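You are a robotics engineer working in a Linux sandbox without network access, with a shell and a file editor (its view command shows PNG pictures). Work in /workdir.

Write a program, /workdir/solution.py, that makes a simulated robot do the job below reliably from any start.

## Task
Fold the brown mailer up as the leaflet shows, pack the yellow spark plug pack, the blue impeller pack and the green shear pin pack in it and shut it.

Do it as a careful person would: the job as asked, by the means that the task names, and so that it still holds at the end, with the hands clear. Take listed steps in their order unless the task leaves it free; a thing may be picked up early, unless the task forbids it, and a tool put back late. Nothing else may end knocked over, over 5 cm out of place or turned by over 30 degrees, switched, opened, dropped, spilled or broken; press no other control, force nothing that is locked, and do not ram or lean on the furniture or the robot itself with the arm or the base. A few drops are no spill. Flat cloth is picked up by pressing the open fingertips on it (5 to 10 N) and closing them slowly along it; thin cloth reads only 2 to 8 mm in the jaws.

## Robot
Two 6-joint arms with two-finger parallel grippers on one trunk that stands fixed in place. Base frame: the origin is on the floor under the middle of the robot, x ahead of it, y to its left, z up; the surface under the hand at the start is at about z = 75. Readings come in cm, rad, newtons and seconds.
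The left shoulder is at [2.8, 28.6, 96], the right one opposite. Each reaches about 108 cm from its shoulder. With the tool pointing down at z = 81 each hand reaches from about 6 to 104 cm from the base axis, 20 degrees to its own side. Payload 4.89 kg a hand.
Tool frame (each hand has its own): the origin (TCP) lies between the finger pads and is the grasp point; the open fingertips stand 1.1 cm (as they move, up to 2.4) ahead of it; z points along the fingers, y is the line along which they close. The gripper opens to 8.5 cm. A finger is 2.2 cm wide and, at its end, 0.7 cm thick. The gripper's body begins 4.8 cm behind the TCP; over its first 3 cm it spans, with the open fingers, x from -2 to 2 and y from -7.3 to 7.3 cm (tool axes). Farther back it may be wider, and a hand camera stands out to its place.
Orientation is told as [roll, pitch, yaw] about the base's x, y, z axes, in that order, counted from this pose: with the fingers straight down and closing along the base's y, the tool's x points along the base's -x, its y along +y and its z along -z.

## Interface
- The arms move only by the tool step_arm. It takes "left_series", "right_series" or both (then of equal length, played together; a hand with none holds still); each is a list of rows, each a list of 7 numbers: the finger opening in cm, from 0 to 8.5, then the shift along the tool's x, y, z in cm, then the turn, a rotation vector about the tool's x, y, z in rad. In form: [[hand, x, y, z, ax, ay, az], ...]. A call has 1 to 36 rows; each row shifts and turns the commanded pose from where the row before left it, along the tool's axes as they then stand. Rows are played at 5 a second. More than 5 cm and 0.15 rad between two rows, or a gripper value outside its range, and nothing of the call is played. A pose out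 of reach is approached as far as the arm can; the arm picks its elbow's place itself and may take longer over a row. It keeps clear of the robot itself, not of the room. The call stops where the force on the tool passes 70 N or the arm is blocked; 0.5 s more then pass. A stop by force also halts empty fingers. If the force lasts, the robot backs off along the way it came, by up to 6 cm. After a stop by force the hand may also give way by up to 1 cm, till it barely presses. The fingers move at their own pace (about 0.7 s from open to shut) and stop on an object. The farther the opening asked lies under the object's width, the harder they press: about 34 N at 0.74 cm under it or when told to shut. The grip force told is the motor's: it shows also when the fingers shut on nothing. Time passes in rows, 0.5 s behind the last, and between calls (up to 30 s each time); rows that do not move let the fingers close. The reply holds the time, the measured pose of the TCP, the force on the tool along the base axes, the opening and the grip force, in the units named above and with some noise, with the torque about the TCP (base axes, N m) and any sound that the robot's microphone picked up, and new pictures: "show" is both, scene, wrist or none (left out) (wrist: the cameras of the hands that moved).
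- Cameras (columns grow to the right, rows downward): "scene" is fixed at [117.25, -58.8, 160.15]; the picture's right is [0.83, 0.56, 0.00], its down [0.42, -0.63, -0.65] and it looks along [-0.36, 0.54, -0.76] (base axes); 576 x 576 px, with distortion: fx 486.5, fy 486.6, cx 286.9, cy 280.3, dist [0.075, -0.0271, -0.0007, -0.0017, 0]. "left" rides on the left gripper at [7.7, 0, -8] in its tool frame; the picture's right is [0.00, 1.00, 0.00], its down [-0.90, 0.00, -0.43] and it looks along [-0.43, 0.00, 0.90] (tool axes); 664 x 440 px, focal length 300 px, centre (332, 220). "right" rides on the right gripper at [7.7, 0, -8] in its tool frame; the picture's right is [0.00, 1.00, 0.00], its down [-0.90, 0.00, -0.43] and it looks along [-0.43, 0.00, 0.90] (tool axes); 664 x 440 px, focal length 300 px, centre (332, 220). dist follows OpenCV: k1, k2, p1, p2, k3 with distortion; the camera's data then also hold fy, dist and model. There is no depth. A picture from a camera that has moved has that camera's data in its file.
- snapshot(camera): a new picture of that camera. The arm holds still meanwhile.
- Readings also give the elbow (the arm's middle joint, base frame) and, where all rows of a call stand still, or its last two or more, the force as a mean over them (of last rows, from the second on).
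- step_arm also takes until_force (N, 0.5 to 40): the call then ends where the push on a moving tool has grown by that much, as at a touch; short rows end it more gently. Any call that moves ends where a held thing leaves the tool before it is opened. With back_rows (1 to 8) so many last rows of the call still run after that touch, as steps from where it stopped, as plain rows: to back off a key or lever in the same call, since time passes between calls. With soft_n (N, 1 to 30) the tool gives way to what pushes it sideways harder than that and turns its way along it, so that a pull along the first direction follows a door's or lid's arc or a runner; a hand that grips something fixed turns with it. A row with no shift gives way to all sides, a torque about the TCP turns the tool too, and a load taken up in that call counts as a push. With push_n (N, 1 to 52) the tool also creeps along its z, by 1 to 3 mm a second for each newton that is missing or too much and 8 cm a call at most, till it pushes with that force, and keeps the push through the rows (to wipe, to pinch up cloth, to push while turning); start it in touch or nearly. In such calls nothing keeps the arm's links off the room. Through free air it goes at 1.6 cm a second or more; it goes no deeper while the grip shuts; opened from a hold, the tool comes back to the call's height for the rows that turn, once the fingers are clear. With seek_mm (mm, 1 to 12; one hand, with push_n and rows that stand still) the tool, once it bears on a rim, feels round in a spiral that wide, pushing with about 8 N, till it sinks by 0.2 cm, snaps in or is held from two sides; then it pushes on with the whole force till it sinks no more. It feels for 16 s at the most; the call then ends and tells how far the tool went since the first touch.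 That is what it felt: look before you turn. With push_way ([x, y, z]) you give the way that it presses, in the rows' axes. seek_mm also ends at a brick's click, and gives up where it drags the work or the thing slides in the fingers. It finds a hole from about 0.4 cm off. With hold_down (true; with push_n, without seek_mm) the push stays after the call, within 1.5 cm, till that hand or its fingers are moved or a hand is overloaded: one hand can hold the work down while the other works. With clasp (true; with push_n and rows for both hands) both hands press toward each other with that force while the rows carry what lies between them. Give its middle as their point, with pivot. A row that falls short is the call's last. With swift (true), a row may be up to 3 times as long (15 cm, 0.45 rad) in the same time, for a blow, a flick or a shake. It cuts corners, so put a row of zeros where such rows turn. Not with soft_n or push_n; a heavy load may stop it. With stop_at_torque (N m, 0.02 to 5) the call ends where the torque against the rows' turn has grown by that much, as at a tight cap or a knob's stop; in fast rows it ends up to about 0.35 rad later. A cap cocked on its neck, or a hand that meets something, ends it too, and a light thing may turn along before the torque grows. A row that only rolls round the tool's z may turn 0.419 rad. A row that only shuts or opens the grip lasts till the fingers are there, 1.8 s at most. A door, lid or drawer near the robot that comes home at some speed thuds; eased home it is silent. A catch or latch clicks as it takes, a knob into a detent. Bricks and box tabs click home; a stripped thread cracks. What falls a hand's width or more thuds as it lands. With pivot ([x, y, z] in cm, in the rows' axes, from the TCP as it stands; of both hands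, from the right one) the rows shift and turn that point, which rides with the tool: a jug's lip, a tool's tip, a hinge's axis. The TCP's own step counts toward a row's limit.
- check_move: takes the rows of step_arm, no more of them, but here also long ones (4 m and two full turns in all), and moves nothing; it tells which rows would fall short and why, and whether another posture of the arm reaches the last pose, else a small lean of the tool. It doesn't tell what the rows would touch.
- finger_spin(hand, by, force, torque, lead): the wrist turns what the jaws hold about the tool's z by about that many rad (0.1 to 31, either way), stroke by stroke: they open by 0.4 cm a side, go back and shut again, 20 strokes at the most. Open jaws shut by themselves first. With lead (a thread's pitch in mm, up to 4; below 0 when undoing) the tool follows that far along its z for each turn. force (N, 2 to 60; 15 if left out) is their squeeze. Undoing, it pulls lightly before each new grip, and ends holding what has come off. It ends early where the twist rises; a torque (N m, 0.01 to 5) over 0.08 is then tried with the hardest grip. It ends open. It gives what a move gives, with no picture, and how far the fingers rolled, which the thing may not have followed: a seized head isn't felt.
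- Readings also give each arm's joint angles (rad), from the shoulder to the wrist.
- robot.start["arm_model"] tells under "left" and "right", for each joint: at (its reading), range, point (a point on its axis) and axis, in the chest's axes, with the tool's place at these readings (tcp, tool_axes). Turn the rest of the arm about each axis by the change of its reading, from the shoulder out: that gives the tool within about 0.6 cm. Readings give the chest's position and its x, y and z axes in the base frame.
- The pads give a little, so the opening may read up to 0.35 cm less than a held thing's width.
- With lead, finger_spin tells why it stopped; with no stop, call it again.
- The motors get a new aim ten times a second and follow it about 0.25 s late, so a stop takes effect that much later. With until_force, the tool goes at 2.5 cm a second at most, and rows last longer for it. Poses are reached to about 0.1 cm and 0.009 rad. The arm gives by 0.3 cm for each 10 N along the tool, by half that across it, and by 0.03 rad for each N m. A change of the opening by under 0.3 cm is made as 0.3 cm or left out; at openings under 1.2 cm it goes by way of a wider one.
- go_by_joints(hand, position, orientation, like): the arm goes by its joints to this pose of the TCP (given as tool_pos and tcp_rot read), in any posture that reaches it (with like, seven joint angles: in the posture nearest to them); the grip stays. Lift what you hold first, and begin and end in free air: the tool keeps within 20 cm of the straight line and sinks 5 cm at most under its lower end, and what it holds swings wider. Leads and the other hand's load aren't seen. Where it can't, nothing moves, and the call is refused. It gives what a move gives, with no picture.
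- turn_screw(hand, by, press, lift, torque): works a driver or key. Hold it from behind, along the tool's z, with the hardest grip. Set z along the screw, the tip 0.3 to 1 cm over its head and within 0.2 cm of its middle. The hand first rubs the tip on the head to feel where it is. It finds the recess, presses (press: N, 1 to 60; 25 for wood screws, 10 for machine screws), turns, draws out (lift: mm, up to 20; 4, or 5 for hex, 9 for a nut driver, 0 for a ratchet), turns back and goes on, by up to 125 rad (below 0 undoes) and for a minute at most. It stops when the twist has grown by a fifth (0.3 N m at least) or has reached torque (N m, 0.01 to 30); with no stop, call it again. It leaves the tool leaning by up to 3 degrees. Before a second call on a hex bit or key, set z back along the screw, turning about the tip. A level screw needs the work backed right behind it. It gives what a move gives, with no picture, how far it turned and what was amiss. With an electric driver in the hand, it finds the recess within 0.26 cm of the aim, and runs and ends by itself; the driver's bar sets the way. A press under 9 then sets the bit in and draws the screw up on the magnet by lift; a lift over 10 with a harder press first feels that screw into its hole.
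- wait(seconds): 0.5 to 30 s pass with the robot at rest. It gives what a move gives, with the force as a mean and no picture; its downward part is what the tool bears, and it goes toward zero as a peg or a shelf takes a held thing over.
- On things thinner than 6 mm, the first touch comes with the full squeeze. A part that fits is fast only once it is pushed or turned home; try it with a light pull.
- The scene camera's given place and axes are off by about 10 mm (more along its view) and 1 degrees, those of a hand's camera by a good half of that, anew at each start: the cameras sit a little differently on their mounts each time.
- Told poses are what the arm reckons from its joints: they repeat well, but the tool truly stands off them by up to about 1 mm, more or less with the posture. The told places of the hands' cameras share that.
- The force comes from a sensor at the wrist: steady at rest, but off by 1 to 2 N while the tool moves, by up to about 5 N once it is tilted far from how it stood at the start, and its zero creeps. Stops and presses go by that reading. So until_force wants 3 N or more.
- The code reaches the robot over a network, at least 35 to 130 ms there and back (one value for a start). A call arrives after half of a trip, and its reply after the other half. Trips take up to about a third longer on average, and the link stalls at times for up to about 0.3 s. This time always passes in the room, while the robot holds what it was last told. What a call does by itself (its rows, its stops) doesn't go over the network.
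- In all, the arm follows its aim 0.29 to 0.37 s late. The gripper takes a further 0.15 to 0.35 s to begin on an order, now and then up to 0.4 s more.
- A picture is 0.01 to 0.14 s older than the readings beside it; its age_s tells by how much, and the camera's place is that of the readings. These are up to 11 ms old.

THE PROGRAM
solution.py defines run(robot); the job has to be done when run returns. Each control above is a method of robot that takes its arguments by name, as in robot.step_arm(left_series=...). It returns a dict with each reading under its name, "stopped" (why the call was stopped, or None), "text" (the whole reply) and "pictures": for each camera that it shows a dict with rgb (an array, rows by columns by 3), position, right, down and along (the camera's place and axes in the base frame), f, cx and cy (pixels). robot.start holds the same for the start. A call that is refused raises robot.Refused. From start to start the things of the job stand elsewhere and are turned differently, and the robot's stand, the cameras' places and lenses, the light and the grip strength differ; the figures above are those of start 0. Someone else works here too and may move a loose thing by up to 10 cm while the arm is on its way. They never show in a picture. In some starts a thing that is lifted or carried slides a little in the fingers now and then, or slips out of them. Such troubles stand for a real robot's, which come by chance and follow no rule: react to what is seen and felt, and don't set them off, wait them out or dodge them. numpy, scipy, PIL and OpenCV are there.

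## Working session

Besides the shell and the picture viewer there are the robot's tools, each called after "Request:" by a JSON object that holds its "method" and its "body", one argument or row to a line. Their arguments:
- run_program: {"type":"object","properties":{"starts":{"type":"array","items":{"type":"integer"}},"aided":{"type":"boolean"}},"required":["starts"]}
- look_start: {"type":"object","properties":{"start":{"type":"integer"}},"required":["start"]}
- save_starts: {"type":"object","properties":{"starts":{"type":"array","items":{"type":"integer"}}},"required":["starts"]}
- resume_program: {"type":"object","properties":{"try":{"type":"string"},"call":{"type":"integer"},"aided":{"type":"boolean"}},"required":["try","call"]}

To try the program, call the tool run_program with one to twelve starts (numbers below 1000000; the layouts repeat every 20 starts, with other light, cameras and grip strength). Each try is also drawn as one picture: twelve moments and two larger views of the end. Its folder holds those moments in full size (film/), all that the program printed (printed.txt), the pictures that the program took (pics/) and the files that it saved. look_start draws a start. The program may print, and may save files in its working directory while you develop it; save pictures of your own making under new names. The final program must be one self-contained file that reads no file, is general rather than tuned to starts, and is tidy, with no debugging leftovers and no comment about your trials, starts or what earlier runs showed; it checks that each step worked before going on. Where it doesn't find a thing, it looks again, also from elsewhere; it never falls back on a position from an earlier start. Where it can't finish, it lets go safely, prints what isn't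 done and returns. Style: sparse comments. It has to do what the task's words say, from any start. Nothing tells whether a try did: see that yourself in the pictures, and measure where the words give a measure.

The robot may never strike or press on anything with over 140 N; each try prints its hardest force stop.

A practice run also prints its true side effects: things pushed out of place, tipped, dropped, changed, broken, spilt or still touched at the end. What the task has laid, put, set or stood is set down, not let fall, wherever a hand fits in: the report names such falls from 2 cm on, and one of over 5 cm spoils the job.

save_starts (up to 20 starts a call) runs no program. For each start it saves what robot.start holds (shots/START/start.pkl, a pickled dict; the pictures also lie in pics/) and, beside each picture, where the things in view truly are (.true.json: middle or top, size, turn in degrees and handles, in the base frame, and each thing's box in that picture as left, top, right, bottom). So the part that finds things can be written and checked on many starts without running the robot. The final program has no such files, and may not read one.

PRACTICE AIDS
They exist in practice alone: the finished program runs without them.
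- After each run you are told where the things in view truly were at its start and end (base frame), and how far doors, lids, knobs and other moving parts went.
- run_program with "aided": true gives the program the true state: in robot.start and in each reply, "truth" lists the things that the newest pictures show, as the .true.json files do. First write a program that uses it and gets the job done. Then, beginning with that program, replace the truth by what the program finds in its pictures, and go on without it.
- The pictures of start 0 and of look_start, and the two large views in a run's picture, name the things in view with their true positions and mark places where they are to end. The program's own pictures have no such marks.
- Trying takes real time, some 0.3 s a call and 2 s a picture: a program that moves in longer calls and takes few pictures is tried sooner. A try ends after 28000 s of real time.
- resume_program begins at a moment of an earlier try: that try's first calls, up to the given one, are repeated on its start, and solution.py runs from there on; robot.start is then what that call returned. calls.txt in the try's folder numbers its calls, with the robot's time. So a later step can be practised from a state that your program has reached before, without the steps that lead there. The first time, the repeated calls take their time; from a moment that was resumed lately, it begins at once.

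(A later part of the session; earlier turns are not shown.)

```bash
cd /workdir && cat dev/lib2.py dev/lib3.py dev/e22.py
```

```text
def hinged(origin, out, up, r, deg):
    """Point at r along a panel that has turned by deg from `out` toward `up`, and the normal of its outer face."""
    t = np.radians(deg)
    return np.asarray(origin, float) + r * (out * np.cos(t) + up * np.sin(t)), out * np.sin(t) - up * np.cos(t)
def reach_of(R, n):
    return 1.1 * abs(R[:, 0] @ n) + 0.7 * abs(R[:, 1] @ n)
HAND = {1: 'right', -1: 'left'}
class Fold(Job):
    def look(s, h, tag=''):
        s.snap(h); s.locate(); s.tell('look ' + tag, h)
        s.log = getattr(s, 'log', []); s.log.append((tag, h, s.r['time'], s.seen, s.r['pictures'][h])); pickle.dump(s.log, open('log.pkl', 'wb'))
    def need(s, name, deg):
        if s.truth[name]['now'] < deg: raise SystemError(name)
    def touching(s, R, point, n):
        return s.at(point + n * (0.15 + reach_of(R, n)), R)
    def arc(s, R, origin, out, up, r, a, b, step=8):
        poses = []
        for t in np.linspace(a, b, int(np.ceil(abs(b - a) / step)) + 1):
            p, Q, g = s.touching(R, *hinged(origin, out, up, r, t))
            p[2] = max(p[2], s.c[2] + 0.15 + reach_of(R, Z) - R[2, 2] * tip_len(0))
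            poses.append((p, Q, g))
        return poses
    def press(s, h, u, v, R, force=(0, 0, 30), gap=0, over=12):
        low = 0.3 + 1.1 * abs(R[2, 0]) + (0.1 if gap == 0 else 0); force = s.B @ np.asarray(force, float)
        s.go(h, [s.at((u, v, over), R, gap), s.at((u, v, low + 0.8), R, gap), s.at((u, v, low + 0.1), R, gap), 2]); zero = s.force(h)
        p, Q, _ = s.cmd[h]; d = vec(-0.15 * force[2] / 30, 0, -force[2] / 30) - np.r_[force[:2] / 27, 0] * 0
        s.go(h, [(p + d, Q, gap), 2], step=0.35); s.tell('pressed', h)
        p, Q, _ = s.cmd[h]; s.go(h, [(p + (s.force(h) - zero - force) / vec(30, 30, 30), Q, gap), 2]); s.tell('hold', h)
    def prise(s, h, point, out, origin, axis, top, force, cam, over=8):
        R = ori(cam); point = np.asarray(point, float); start = point + out * 1.9 + Z * 0.04
        s.go(h, [s.at(start + Z * over, R), s.at(start + Z * 0.7, R), 1, s.at(start + Z * 0.2, R), s.at(start, R), 2]); zero = s.force(h); d = 0.8
        for i in range(6):
            p, Q, _ = s.cmd[h]
            s.go(h, [(p - s.B @ out * d / 2, Q, 0), (p - s.B @ out * d, Q, 0), 2])
            f = (s.B.T @ (s.force(h) - zero)) @ out; s.tell('push', h)
            if f > force * 0.85: break
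            d = min(0.35, (force - f) / 24)
        p, Q, _ = s.cmd[h]
        arm = s.B.T @ (p - s.c) - out * 1.1 - origin; arm[2] = 0
        s.play({h: [(p + s.B @ (rot(axis, t) @ arm - arm), Q, 0) for t in np.arange(3, top + 1, 3)]}, show='wrist'); s.tell('lifted', h)
    def front_wall(s):
        k = 1 if s.yaw > -90 else -1; h = HAND[k]
        s.go(h, [s.at((k * 20, -12, 18), ori(-90), 0)])
        s.press(HAND[-k], 2 * k, 2, ori(-90, (-30 * k, 0)), force=(0, 5, 26))
        s.prise(h, (3 * k, -12.42, 0), -V, vec(0, -6.15, 0), -U, 45, 9.5, -90)
        R = ori(-90, (0, -30)); H = (4.5 * k, -6.15, 0.15)
        s.go(h, [s.at((4 * k, -15, 5.5), ori(-90)), s.at((6 * k, -12, 18), ori(-90))]); s.look(h, 'front prised'); s.need('front wall', 9)
        s.go(h, [s.at((4.5 * k, -15.5, 3), R), s.at((4.5 * k, -14.5, 0.7), R), 1] + s.arc(R, H, -V, Z, 5, 8, 147), step=3); s.tell('bent', h)
        s.pause(8); s.tell('held', h)
        s.go(h, s.arc(R, H, -V, Z, 5, 147, 75, 12) + [s.at((4 * k, -12, 10), R), s.at((8 * k, -10, 20), ori(-90))]); s.look(h, 'front up')
        return k
    def free(s, h, d=14):
        s.sync(h); p, Q, g = s.cmd[h]; s.go(h, [(p - Q[:, 2] * d, Q, g), 1]); s.sync(h)
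    def park(s, h):
        k = 1 if h == 'right' else -1
        s.go(h, [s.at((26 * k, -4, 20), ori(-90), 0)])
    def grip(s, h, u=4.5, lean=20):
        k = 1 if h == 'right' else -1; R = ori(90 - 90 * k, (lean * k, 0))
        s.go(h, [s.at((u * k + k * 2, -6.3, 10), R, 4), s.at((u * k, -6.25, 3.5), R, 4), 1])
        p, Q, _ = s.cmd[h]; s.go(h, [(p, Q, 0)]); s.tell('gripped', h)
        s.held = s.B.T @ (p - s.c), s.B.T @ Q
    def tilted(s, axis, deg, about, lift=0.0):
        T = rot(axis, deg); q, Q = s.held
        return s.c + s.B @ (about + T @ (q - about) + Z * lift), s.B @ T @ Q, 0
    def ungrip(s, h):
        p, Q, _ = s.cmd[h]; s.go(h, [(p, Q, 3.5)]); s.go(h, [(p - Q[:, 2] * 7, Q, 3.5)])
    def place(s, centre, yaw):
        s.grip('left'); poses = []; y0 = s.yaw; s.c = np.r_[centre, s.c[2]]
        for b in np.linspace(0, 1, 5):
            s.yaw = y0 + (yaw - y0) * b; s.B = rot(Z, s.yaw); poses.append(s.tilted(U, 0, Z))
        s.go('left', poses, step=2, turn=0.08)
    def back_wall(s):
        R = ori(-90, (55, 0))
        s.go('left', [s.tilted(-V, 9, vec(-20, 0, 0))])
        s.go('right', [s.at((16, 24, 10), R), s.at((11, 26.2, 5), R), s.at((10.7, 26.2, 0.8), R), 1, s.at((6, 26.2, 0.8), R)], step=3)
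        s.go('left', [s.tilted(U, 0, vec(0, -6.15, 0))])
        s.ungrip('left')
        s.press('left', -4, -1.5, ori(-90, (-30, 0)), force=(0, 0, 20), over=9); s.look('right', 'pressed')
        sweep = s.sweep
        low = [(9, 19.8, 6, 0, 3.4), (24, 19.8, 6.2, 0, 3.2)]; high = [(75, 19.5, 6.6, 10, 2.8)]
        s.go('right', sweep(low + high), step=2.5, show='both'); s.tell('raised', 'right'); s.need('back wall', 50)
        s.go('right', [3] + sweep(high + low[1:]), show='both'); s.tell('eased', 'right')
        s.free('left', 10); s.go('left', [s.at((-20, 0, 9), ori(-180, (-25, 0)), 8.5)])
        s.hold('left', -19.5, 0, ori(-180, (-25, 0)), force=25, over=4); s.look('left', 'held')
        s.go('right', sweep(low[1:] + [(55, 19.5, 6.4, 20, 3), (72, 19, 6.8, 38, 1), (73, 13, 7.5, 38, 0), (76, 7.5, 8, 35, 0), (90, 6.5, 8.2, 22, 0)]), step=2.5, show='both'); s.tell('upright', 'right')
        s.overbend()
    def overbend(s):
        R = ori(-90, (55, 0)); sweep = s.sweep; t = 161
        s.go('right', sweep([(90, 6.5, 8.2, 22, 0), (115, 6.5, 8.2, 0, 0), (140, 6.5, 8.2, 0, 0)]) + sweep([(140, 6.5, 8.2, 0, 0), (t, 6.5, 8.2, 0, 0)], 2), step=2.5); s.tell('bent', 'right')
        for i in range(6):
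            s.pause(4); s.tell('held', 'right')
            if s.tip('right')[2] < 3.62: break
            if np.linalg.norm(s.force('right')) < 19 and t < 168:
                s.go('right', sweep([(t, 6.5, 8.2, 0, 0), (t + 2, 6.5, 8.2, 0, 0)], 1)); t += 2
        s.pause(5); s.snap('right'); s.tell('held', 'right')
        s.go('right', sweep([(t, 6.5, 8.2, 0, 0), (115, 6.5, 8.2, 0, 0), (81, 7, 8.2, 28, 0)]) + [s.at((19, 12, 9), rot(-U, 25) @ R), s.at((26, -2, 20), R)]); s.look('right', 'back up'); s.need('back wall', 70)
    def sweep(s, keys, step=6):
        keys = np.array(keys, float); poses = []; R = ori(-90, (55, 0))
        for a, b in zip(keys, keys[1:]):
            for t, r, u, back, shaft in np.linspace(a, b, int(np.ceil(abs(b[0] - a[0]) / step)) + 1)[1:]:
                Q = rot(-U, back) @ R; point, n = hinged((u, 6.15, 0.15), V, Z, r, t)
                slope = Q[:, 2] * shaft; slope[0] = 0
                poses.append(s.touching(Q, point + slope, n))
        return poses
    def ear(s, side, sv, top=152):
        h = HAND[side]; R = rot(Z, -8 * side * sv) @ ori(-90, (55 * side, 0))
        out, up = U * side, -V * sv
        def at(t, z): return s.touching(R, *hinged((10 * side, 6.15 * sv, z), out, up, 4.9, t))
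        first = -52 if sv > 0 else -40
        s.go(h, [s.at((side * 19, sv * 12, 6), R), at(first, 3), 1] + [at(t, np.interp(t, [50, top], [3, 1.7])) for t in np.linspace(first + 12, top, 17)], step=3); s.tell('bent', h)
        s.pause(6); s.tell('held', h)
        s.go(h, [at(t, np.interp(t, [90, top], [1.0, 1.7])) for t in np.linspace(top, 78, 7)] + [s.at((side * 15, 0, 4), R), s.at((side * 19, 0, 6), R)]); s.tell('off', h)
    def ears(s, side):
        h = HAND[side]
        s.ear(side, -1); s.ear(side, 1)
        s.go(h, [s.at((side * 24, -2, 14), ori(-90, (45 * side, 0)))]); s.look(h, 'ears')
    def side_wall(s, side, about):
        h, o = HAND[side], HAND[-side]; out = U * side; R = ori(-90, (45 * side, 0))
        for attempt in range(3):
            s.go(o, [s.tilted(-V * side, np.degrees(6.6 / (about + 23.5)), -out * about)], step=1)
            s.go(h, [s.at(out * 26 + Z * 10, R)], show='wrist'); z = s.truth[h + ' inner wall']['centre'][2] - 75; print('flap', z)
            if z > 4.5: break
            s.go(o, [s.tilted(U, 0, Z)], step=1); s.ungrip(o); s.grip(o)
        s.go(h, [s.at(out * 25 + Z * 3, R), 1, s.at(out * 20 + Z * 3, R)], step=3)
        s.go(o, [s.tilted(U, 0, Z)])
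        path = [s.touching(R, *hinged(out * 10.33 + Z * 0.15, out, Z, 10.2, t)) for t in np.arange(24, 89, 8)]
        s.go(h, path, show='wrist'); s.tell('up', h); s.need(HAND[side] + ' outer wall', 60)
        s.roll(side)
    def roll(s, side):
        h = HAND[side]; out = U * side
        def pinch(inner, lean, gap=None):
            across = out * np.cos(np.radians(lean)) - Z * np.sin(np.radians(lean))
            if gap is None: gap = (10.5 + 3.7 * np.sin(np.radians(max(0, -lean))) - inner @ out) / (across @ out)
            return s.at(inner + across * gap / 2, ori(-90, (lean * side, 0)), gap)
        def roll(psi):
            top, _ = hinged(out * 10.33 + Z * 6.45, Z, -out, 0.67, min(psi * 0.8, 90)); point, n = hinged(top, Z, -out, np.interp(psi, [90, 130], [5.2, 5.5]), psi)
            lean = np.interp(psi, [0, 60, 90, 120, 152], [45, 45, 35, 20, -4])
            inner = point + n * (0.15 + 0.75 * max(0, np.cos(np.radians(psi + lean))))
            return pinch(inner, lean, min(psi / 9, 7.5) if psi < 90 else None)
        s.heard = ''
        s.go(h, [roll(t) for t in np.arange(8, 153, 8)] + [2], show='wrist'); s.tell('rolled', h)
        path = [pinch(out * u + Z * z, lean) for u, z, lean in np.linspace((6.95, 1.53, -4), (9.52, 1.7, 0), 7)[1:]]
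        p, Q, _ = path[-1]
        s.go(h, path + [(p, Q, 0), 3], show='wrist'); s.tell('pinched', h)
        for d in (0.6, 1.2, 1.6):
            if s.heard.count('click') >= 2 or s.r[h + '_finger_gap'] > 1.2: break
            s.go(h, [(p - Z * d, Q, 0), 1], step=0.3, show='wrist'); s.tell('pushed', h)
        s.go(h, [(p, Q, 3), 2, (p + Z * 8, Q, 3), s.at(out * 14 - V * 2 + Z * 16, Q, 0)]); s.look(h, 'side'); print(s.heard); s.need(h + ' outer wall', 85); s.need(h + ' wall top', 78)
    def swap(s, h):
        o = 'left' if h == 'right' else 'right'; k = 1 if h == 'right' else -1
        s.go(h, [s.at((16 * k, -6.3, 14), ori(90 - 90 * k, (20 * k, 0)), 4)])
        s.grip(h); s.ungrip(o); s.go(o, [s.at((-20 * k, -6, 14), ori(-90, (-45 * k, 0)))])
PACKS = {'green shear pin pack': (7.0, 4.2, 2.0), 'yellow spark plug pack': (9.0, 2.6, 2.4), 'blue impeller pack': (5.6, 5.4, 2.6)}
HINGE = vec(0, 6.15, 6.45)
class Pack(Fold):
    def pack(s, name, u, edge=None):
        h = 'right'; length, width, height = PACKS[name]; t = s.truth[name]
        az = (t['yaw'] % 180); R = ori(az, 11 * dirn(az)[:2]); c = vec(*t['centre']) - Z * (height / 2 - 0.6)
        p = c - R[:, 2] * tip_len(width); wide = width + 2
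        s.go(h, [(p + Z * 12, R, wide), (p + Z * 2, R, wide), (p, R, wide), 1]); s.go(h, [(p, R, width - 0.8)]); s.tell('picked', h)
        Q = ori(-90, (0, -11)); g = width - 0.8
        def at(u, v, z): return (*s.at((u, v, z), Q, width)[:2], g)
        s.go(h, [(p + Z * 3, R, g), (p + Z * 11, R, g), at(22, -2, 12), at(u, 0.35, 12), 1, at(u, 0.35, 2), 1], show='wrist'); s.tell('over', h)
        s.go(h, [at(u, 0.35, 0.6)], step=0.25, until_force=4); s.tell('down', h)
        p, _, _ = s.cmd[h]; R = s.B @ Q; g = width + 0.7
        s.go(h, [(p, R, g)])
        if edge:
            k = np.sign(edge); a = u - k * (width / 2 + 1.5)
            s.go(h, [(p + Z * 3, R, g), 1, s.at((a, 0.35, 4.2), Q), 3, s.at((a, 0.35, 1), Q), 1, s.at((edge - k * (width + 0.7), 0.35, 1), Q), 2], step=1.5); s.tell('pushed', h)
            s.go(h, [s.at((edge - k * (width + 1.3), 0.35, 1), Q), s.at((edge - k * (width + 1.3), 0, 12), Q), s.at((22, -2, 14), Q)], show='wrist')
        else:
            s.go(h, [(p + Z * 12, R, g)], show='wrist')
        s.locate(); s.tell('packed', h); print({n: s.B.T @ (vec(*s.truth[n]['centre']) - s.c) for n in PACKS})
    def wings(s):
        def at(k, L, t, gap, back=0):
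            T = rot(U, L); W = rot(Z, -k * t)
            point = HINGE + T @ (vec(9.2 * k, 0, 7.7 + back) + W @ U * k * 3.3)
            return (*s.at(point, T @ W @ ori(90 - 90 * k))[:2], gap)
        def both(keys, **opt):
            s.play({HAND[k]: s.route(HAND[k], [q if isinstance(q, int) else at(k, *q) for q in keys]) for k in (1, -1)}, **opt)
        for k in (1, -1):
            s.go(HAND[k], [s.at((k * 16, -4, 22), ori(90 - 90 * k), 4)])
        both([(0, 0, 4, 8), 1, (0, 0, 4), 1])
        both([(0, 0, 0)], show='both'); s.tell('wings', 'left'); s.tell('wings', 'right')
        both([(0, t, 0) for t in range(8, 97, 8)], show='both'); s.tell('bent', 'left'); s.tell('bent', 'right')
        both([(L, 96, 0) for L in np.linspace(6, 58, 9)] + [25], show='both'); s.tell('in', 'left'); s.tell('in', 'right')
        both([(58, 92, 0), (48, 92, 0)]); both([(48, 92, 2)]); both([(48, 92, 2, 5), 1], show='both'); s.tell('off', 'left')
        s.play({HAND[k]: s.route(HAND[k], [(s.cmd[HAND[k]][0] + s.B @ vec(8 * k, 0, 0), *s.cmd[HAND[k]][1:]), s.at((k * 24, -6, 24), ori(-90), 2)]) for k in (1, -1)}, show='both'); s.locate(); s.tell('away', 'right')
    def flap(s):
        h = 'right'; L = s.truth['lid']['now']
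        def at(L, t, u, gap):
            T = rot(U, L); F = rot(U, L + t)
            return (*s.at(HINGE + T @ Z * 12 + F @ Z * 3.2 + U * u, F @ np.column_stack([Z, V, -U]))[:2], gap)
        s.go(h, [at(L, 0, 18, 3.5), at(L, 0, 11, 3.5), at(L, 0, 6.3, 3.5), 1], show='both'); s.tell('at flap', h)
        s.go(h, [at(L, 0, 6.3, 0)])
        s.go(h, [at(L, t, 6.3, 0) for t in np.linspace(8, 95, 12)] + [15], show='both'); s.tell('flap bent', h)
        s.go(h, [at(L, t, 6.3, 0) for t in np.linspace(87, 60, 4)]); s.go(h, [at(L, 60, 6.3, 2.5)])
        s.go(h, [at(L, 60, 16, 2.5), s.at((16, -4, 24), ori(0), 6)], show='both'); s.locate(); s.tell('flap off', h)
    def tuck(s):
        h = 'right'; L0 = s.truth['lid']['now']
        def at(L, t, lift=0.0):
            T = rot(U, L); F = rot(U, L + t)
            a = HINGE + T @ vec(0, 0.15, 9); b = HINGE + T @ Z * 12 + F @ vec(0, 0.15, 3.8)
            y = unit(b - a); R = frame(np.cross(y, U) * -1 if np.cross(y, U)[2] > 0 else np.cross(y, U), y)
            if R[0, 0] < 0: R = R @ np.diag([-1.0, -1, 1])
            return s.at((a + b) / 2 - R[:, 2] * lift, R, np.linalg.norm(b - a))
        s.go(h, [at(L0, 50, 6), at(L0, 50, 1.5), at(L0, 55)] + [at(L, t) for L, t in np.linspace((L0, 55), (58, 108), 8)[1:]] + [2], show='both'); s.tell('straddled', h)
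        s.go(h, [at(L, 108) for L in (61, 64, 67, 70)] + [1], show='both'); s.tell('entered', h)
        def push(L, tilt):
            R = ori(0, (0, -tilt)); return s.at(HINGE + rot(U, L) @ vec(0, 0.15, 9), R, 5, V)
        s.go(h, [push(70, 30), push(72, 15), push(76, 5), push(82, 0), push(88, 0), push(91, 0), 2], show='both'); s.tell('shut', h)
        s.pause(3)
        s.go(h, [s.at((0, -4, 20), ori(0), 5)], show='both'); s.locate(); s.tell('off', h)
        s.pause(10); s.look(h, 'end')
def run(robot):
    g = Pack(robot); g.locate(); print('start', g.c, g.yaw)
    try:
        b = g.truth['spares board']; a = np.radians(b['yaw']); left = b['centre'][1] + 7.5 * abs(np.sin(a)) + 13 * abs(np.cos(a))
        k = g.front_wall(); g.free(HAND[-k], 12); g.park('right')
        g.place((g.c[0], max(g.c[1], left + 29)), -90); g.back_wall()
        g.free('left', 10); g.place(g.c[:2], -90); g.ears(1); g.swap('right'); g.ears(-1); g.side_wall(-1, 20); g.swap('left'); g.side_wall(1, 10.5)
        g.park('right'); g.c = vec(max(60, g.c[0] + 8), max(left + 14, 4), 75); g.go('left', [g.tilted(U, 0, Z)], step=2)
        g.ungrip('left'); g.go('left', [g.at((-12, -6, 20), ori(-90), 8.5)]); g.look('left', 'done'); g.park('left')
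        g.pack('green shear pin pack', -3.0, -7.8); g.pack('yellow spark plug pack', 3.8, 7.8); g.pack('blue impeller pack', 0.8)
        g.wings(); g.flap(); g.tuck()
    except SystemError as e: print('failed', e)
```

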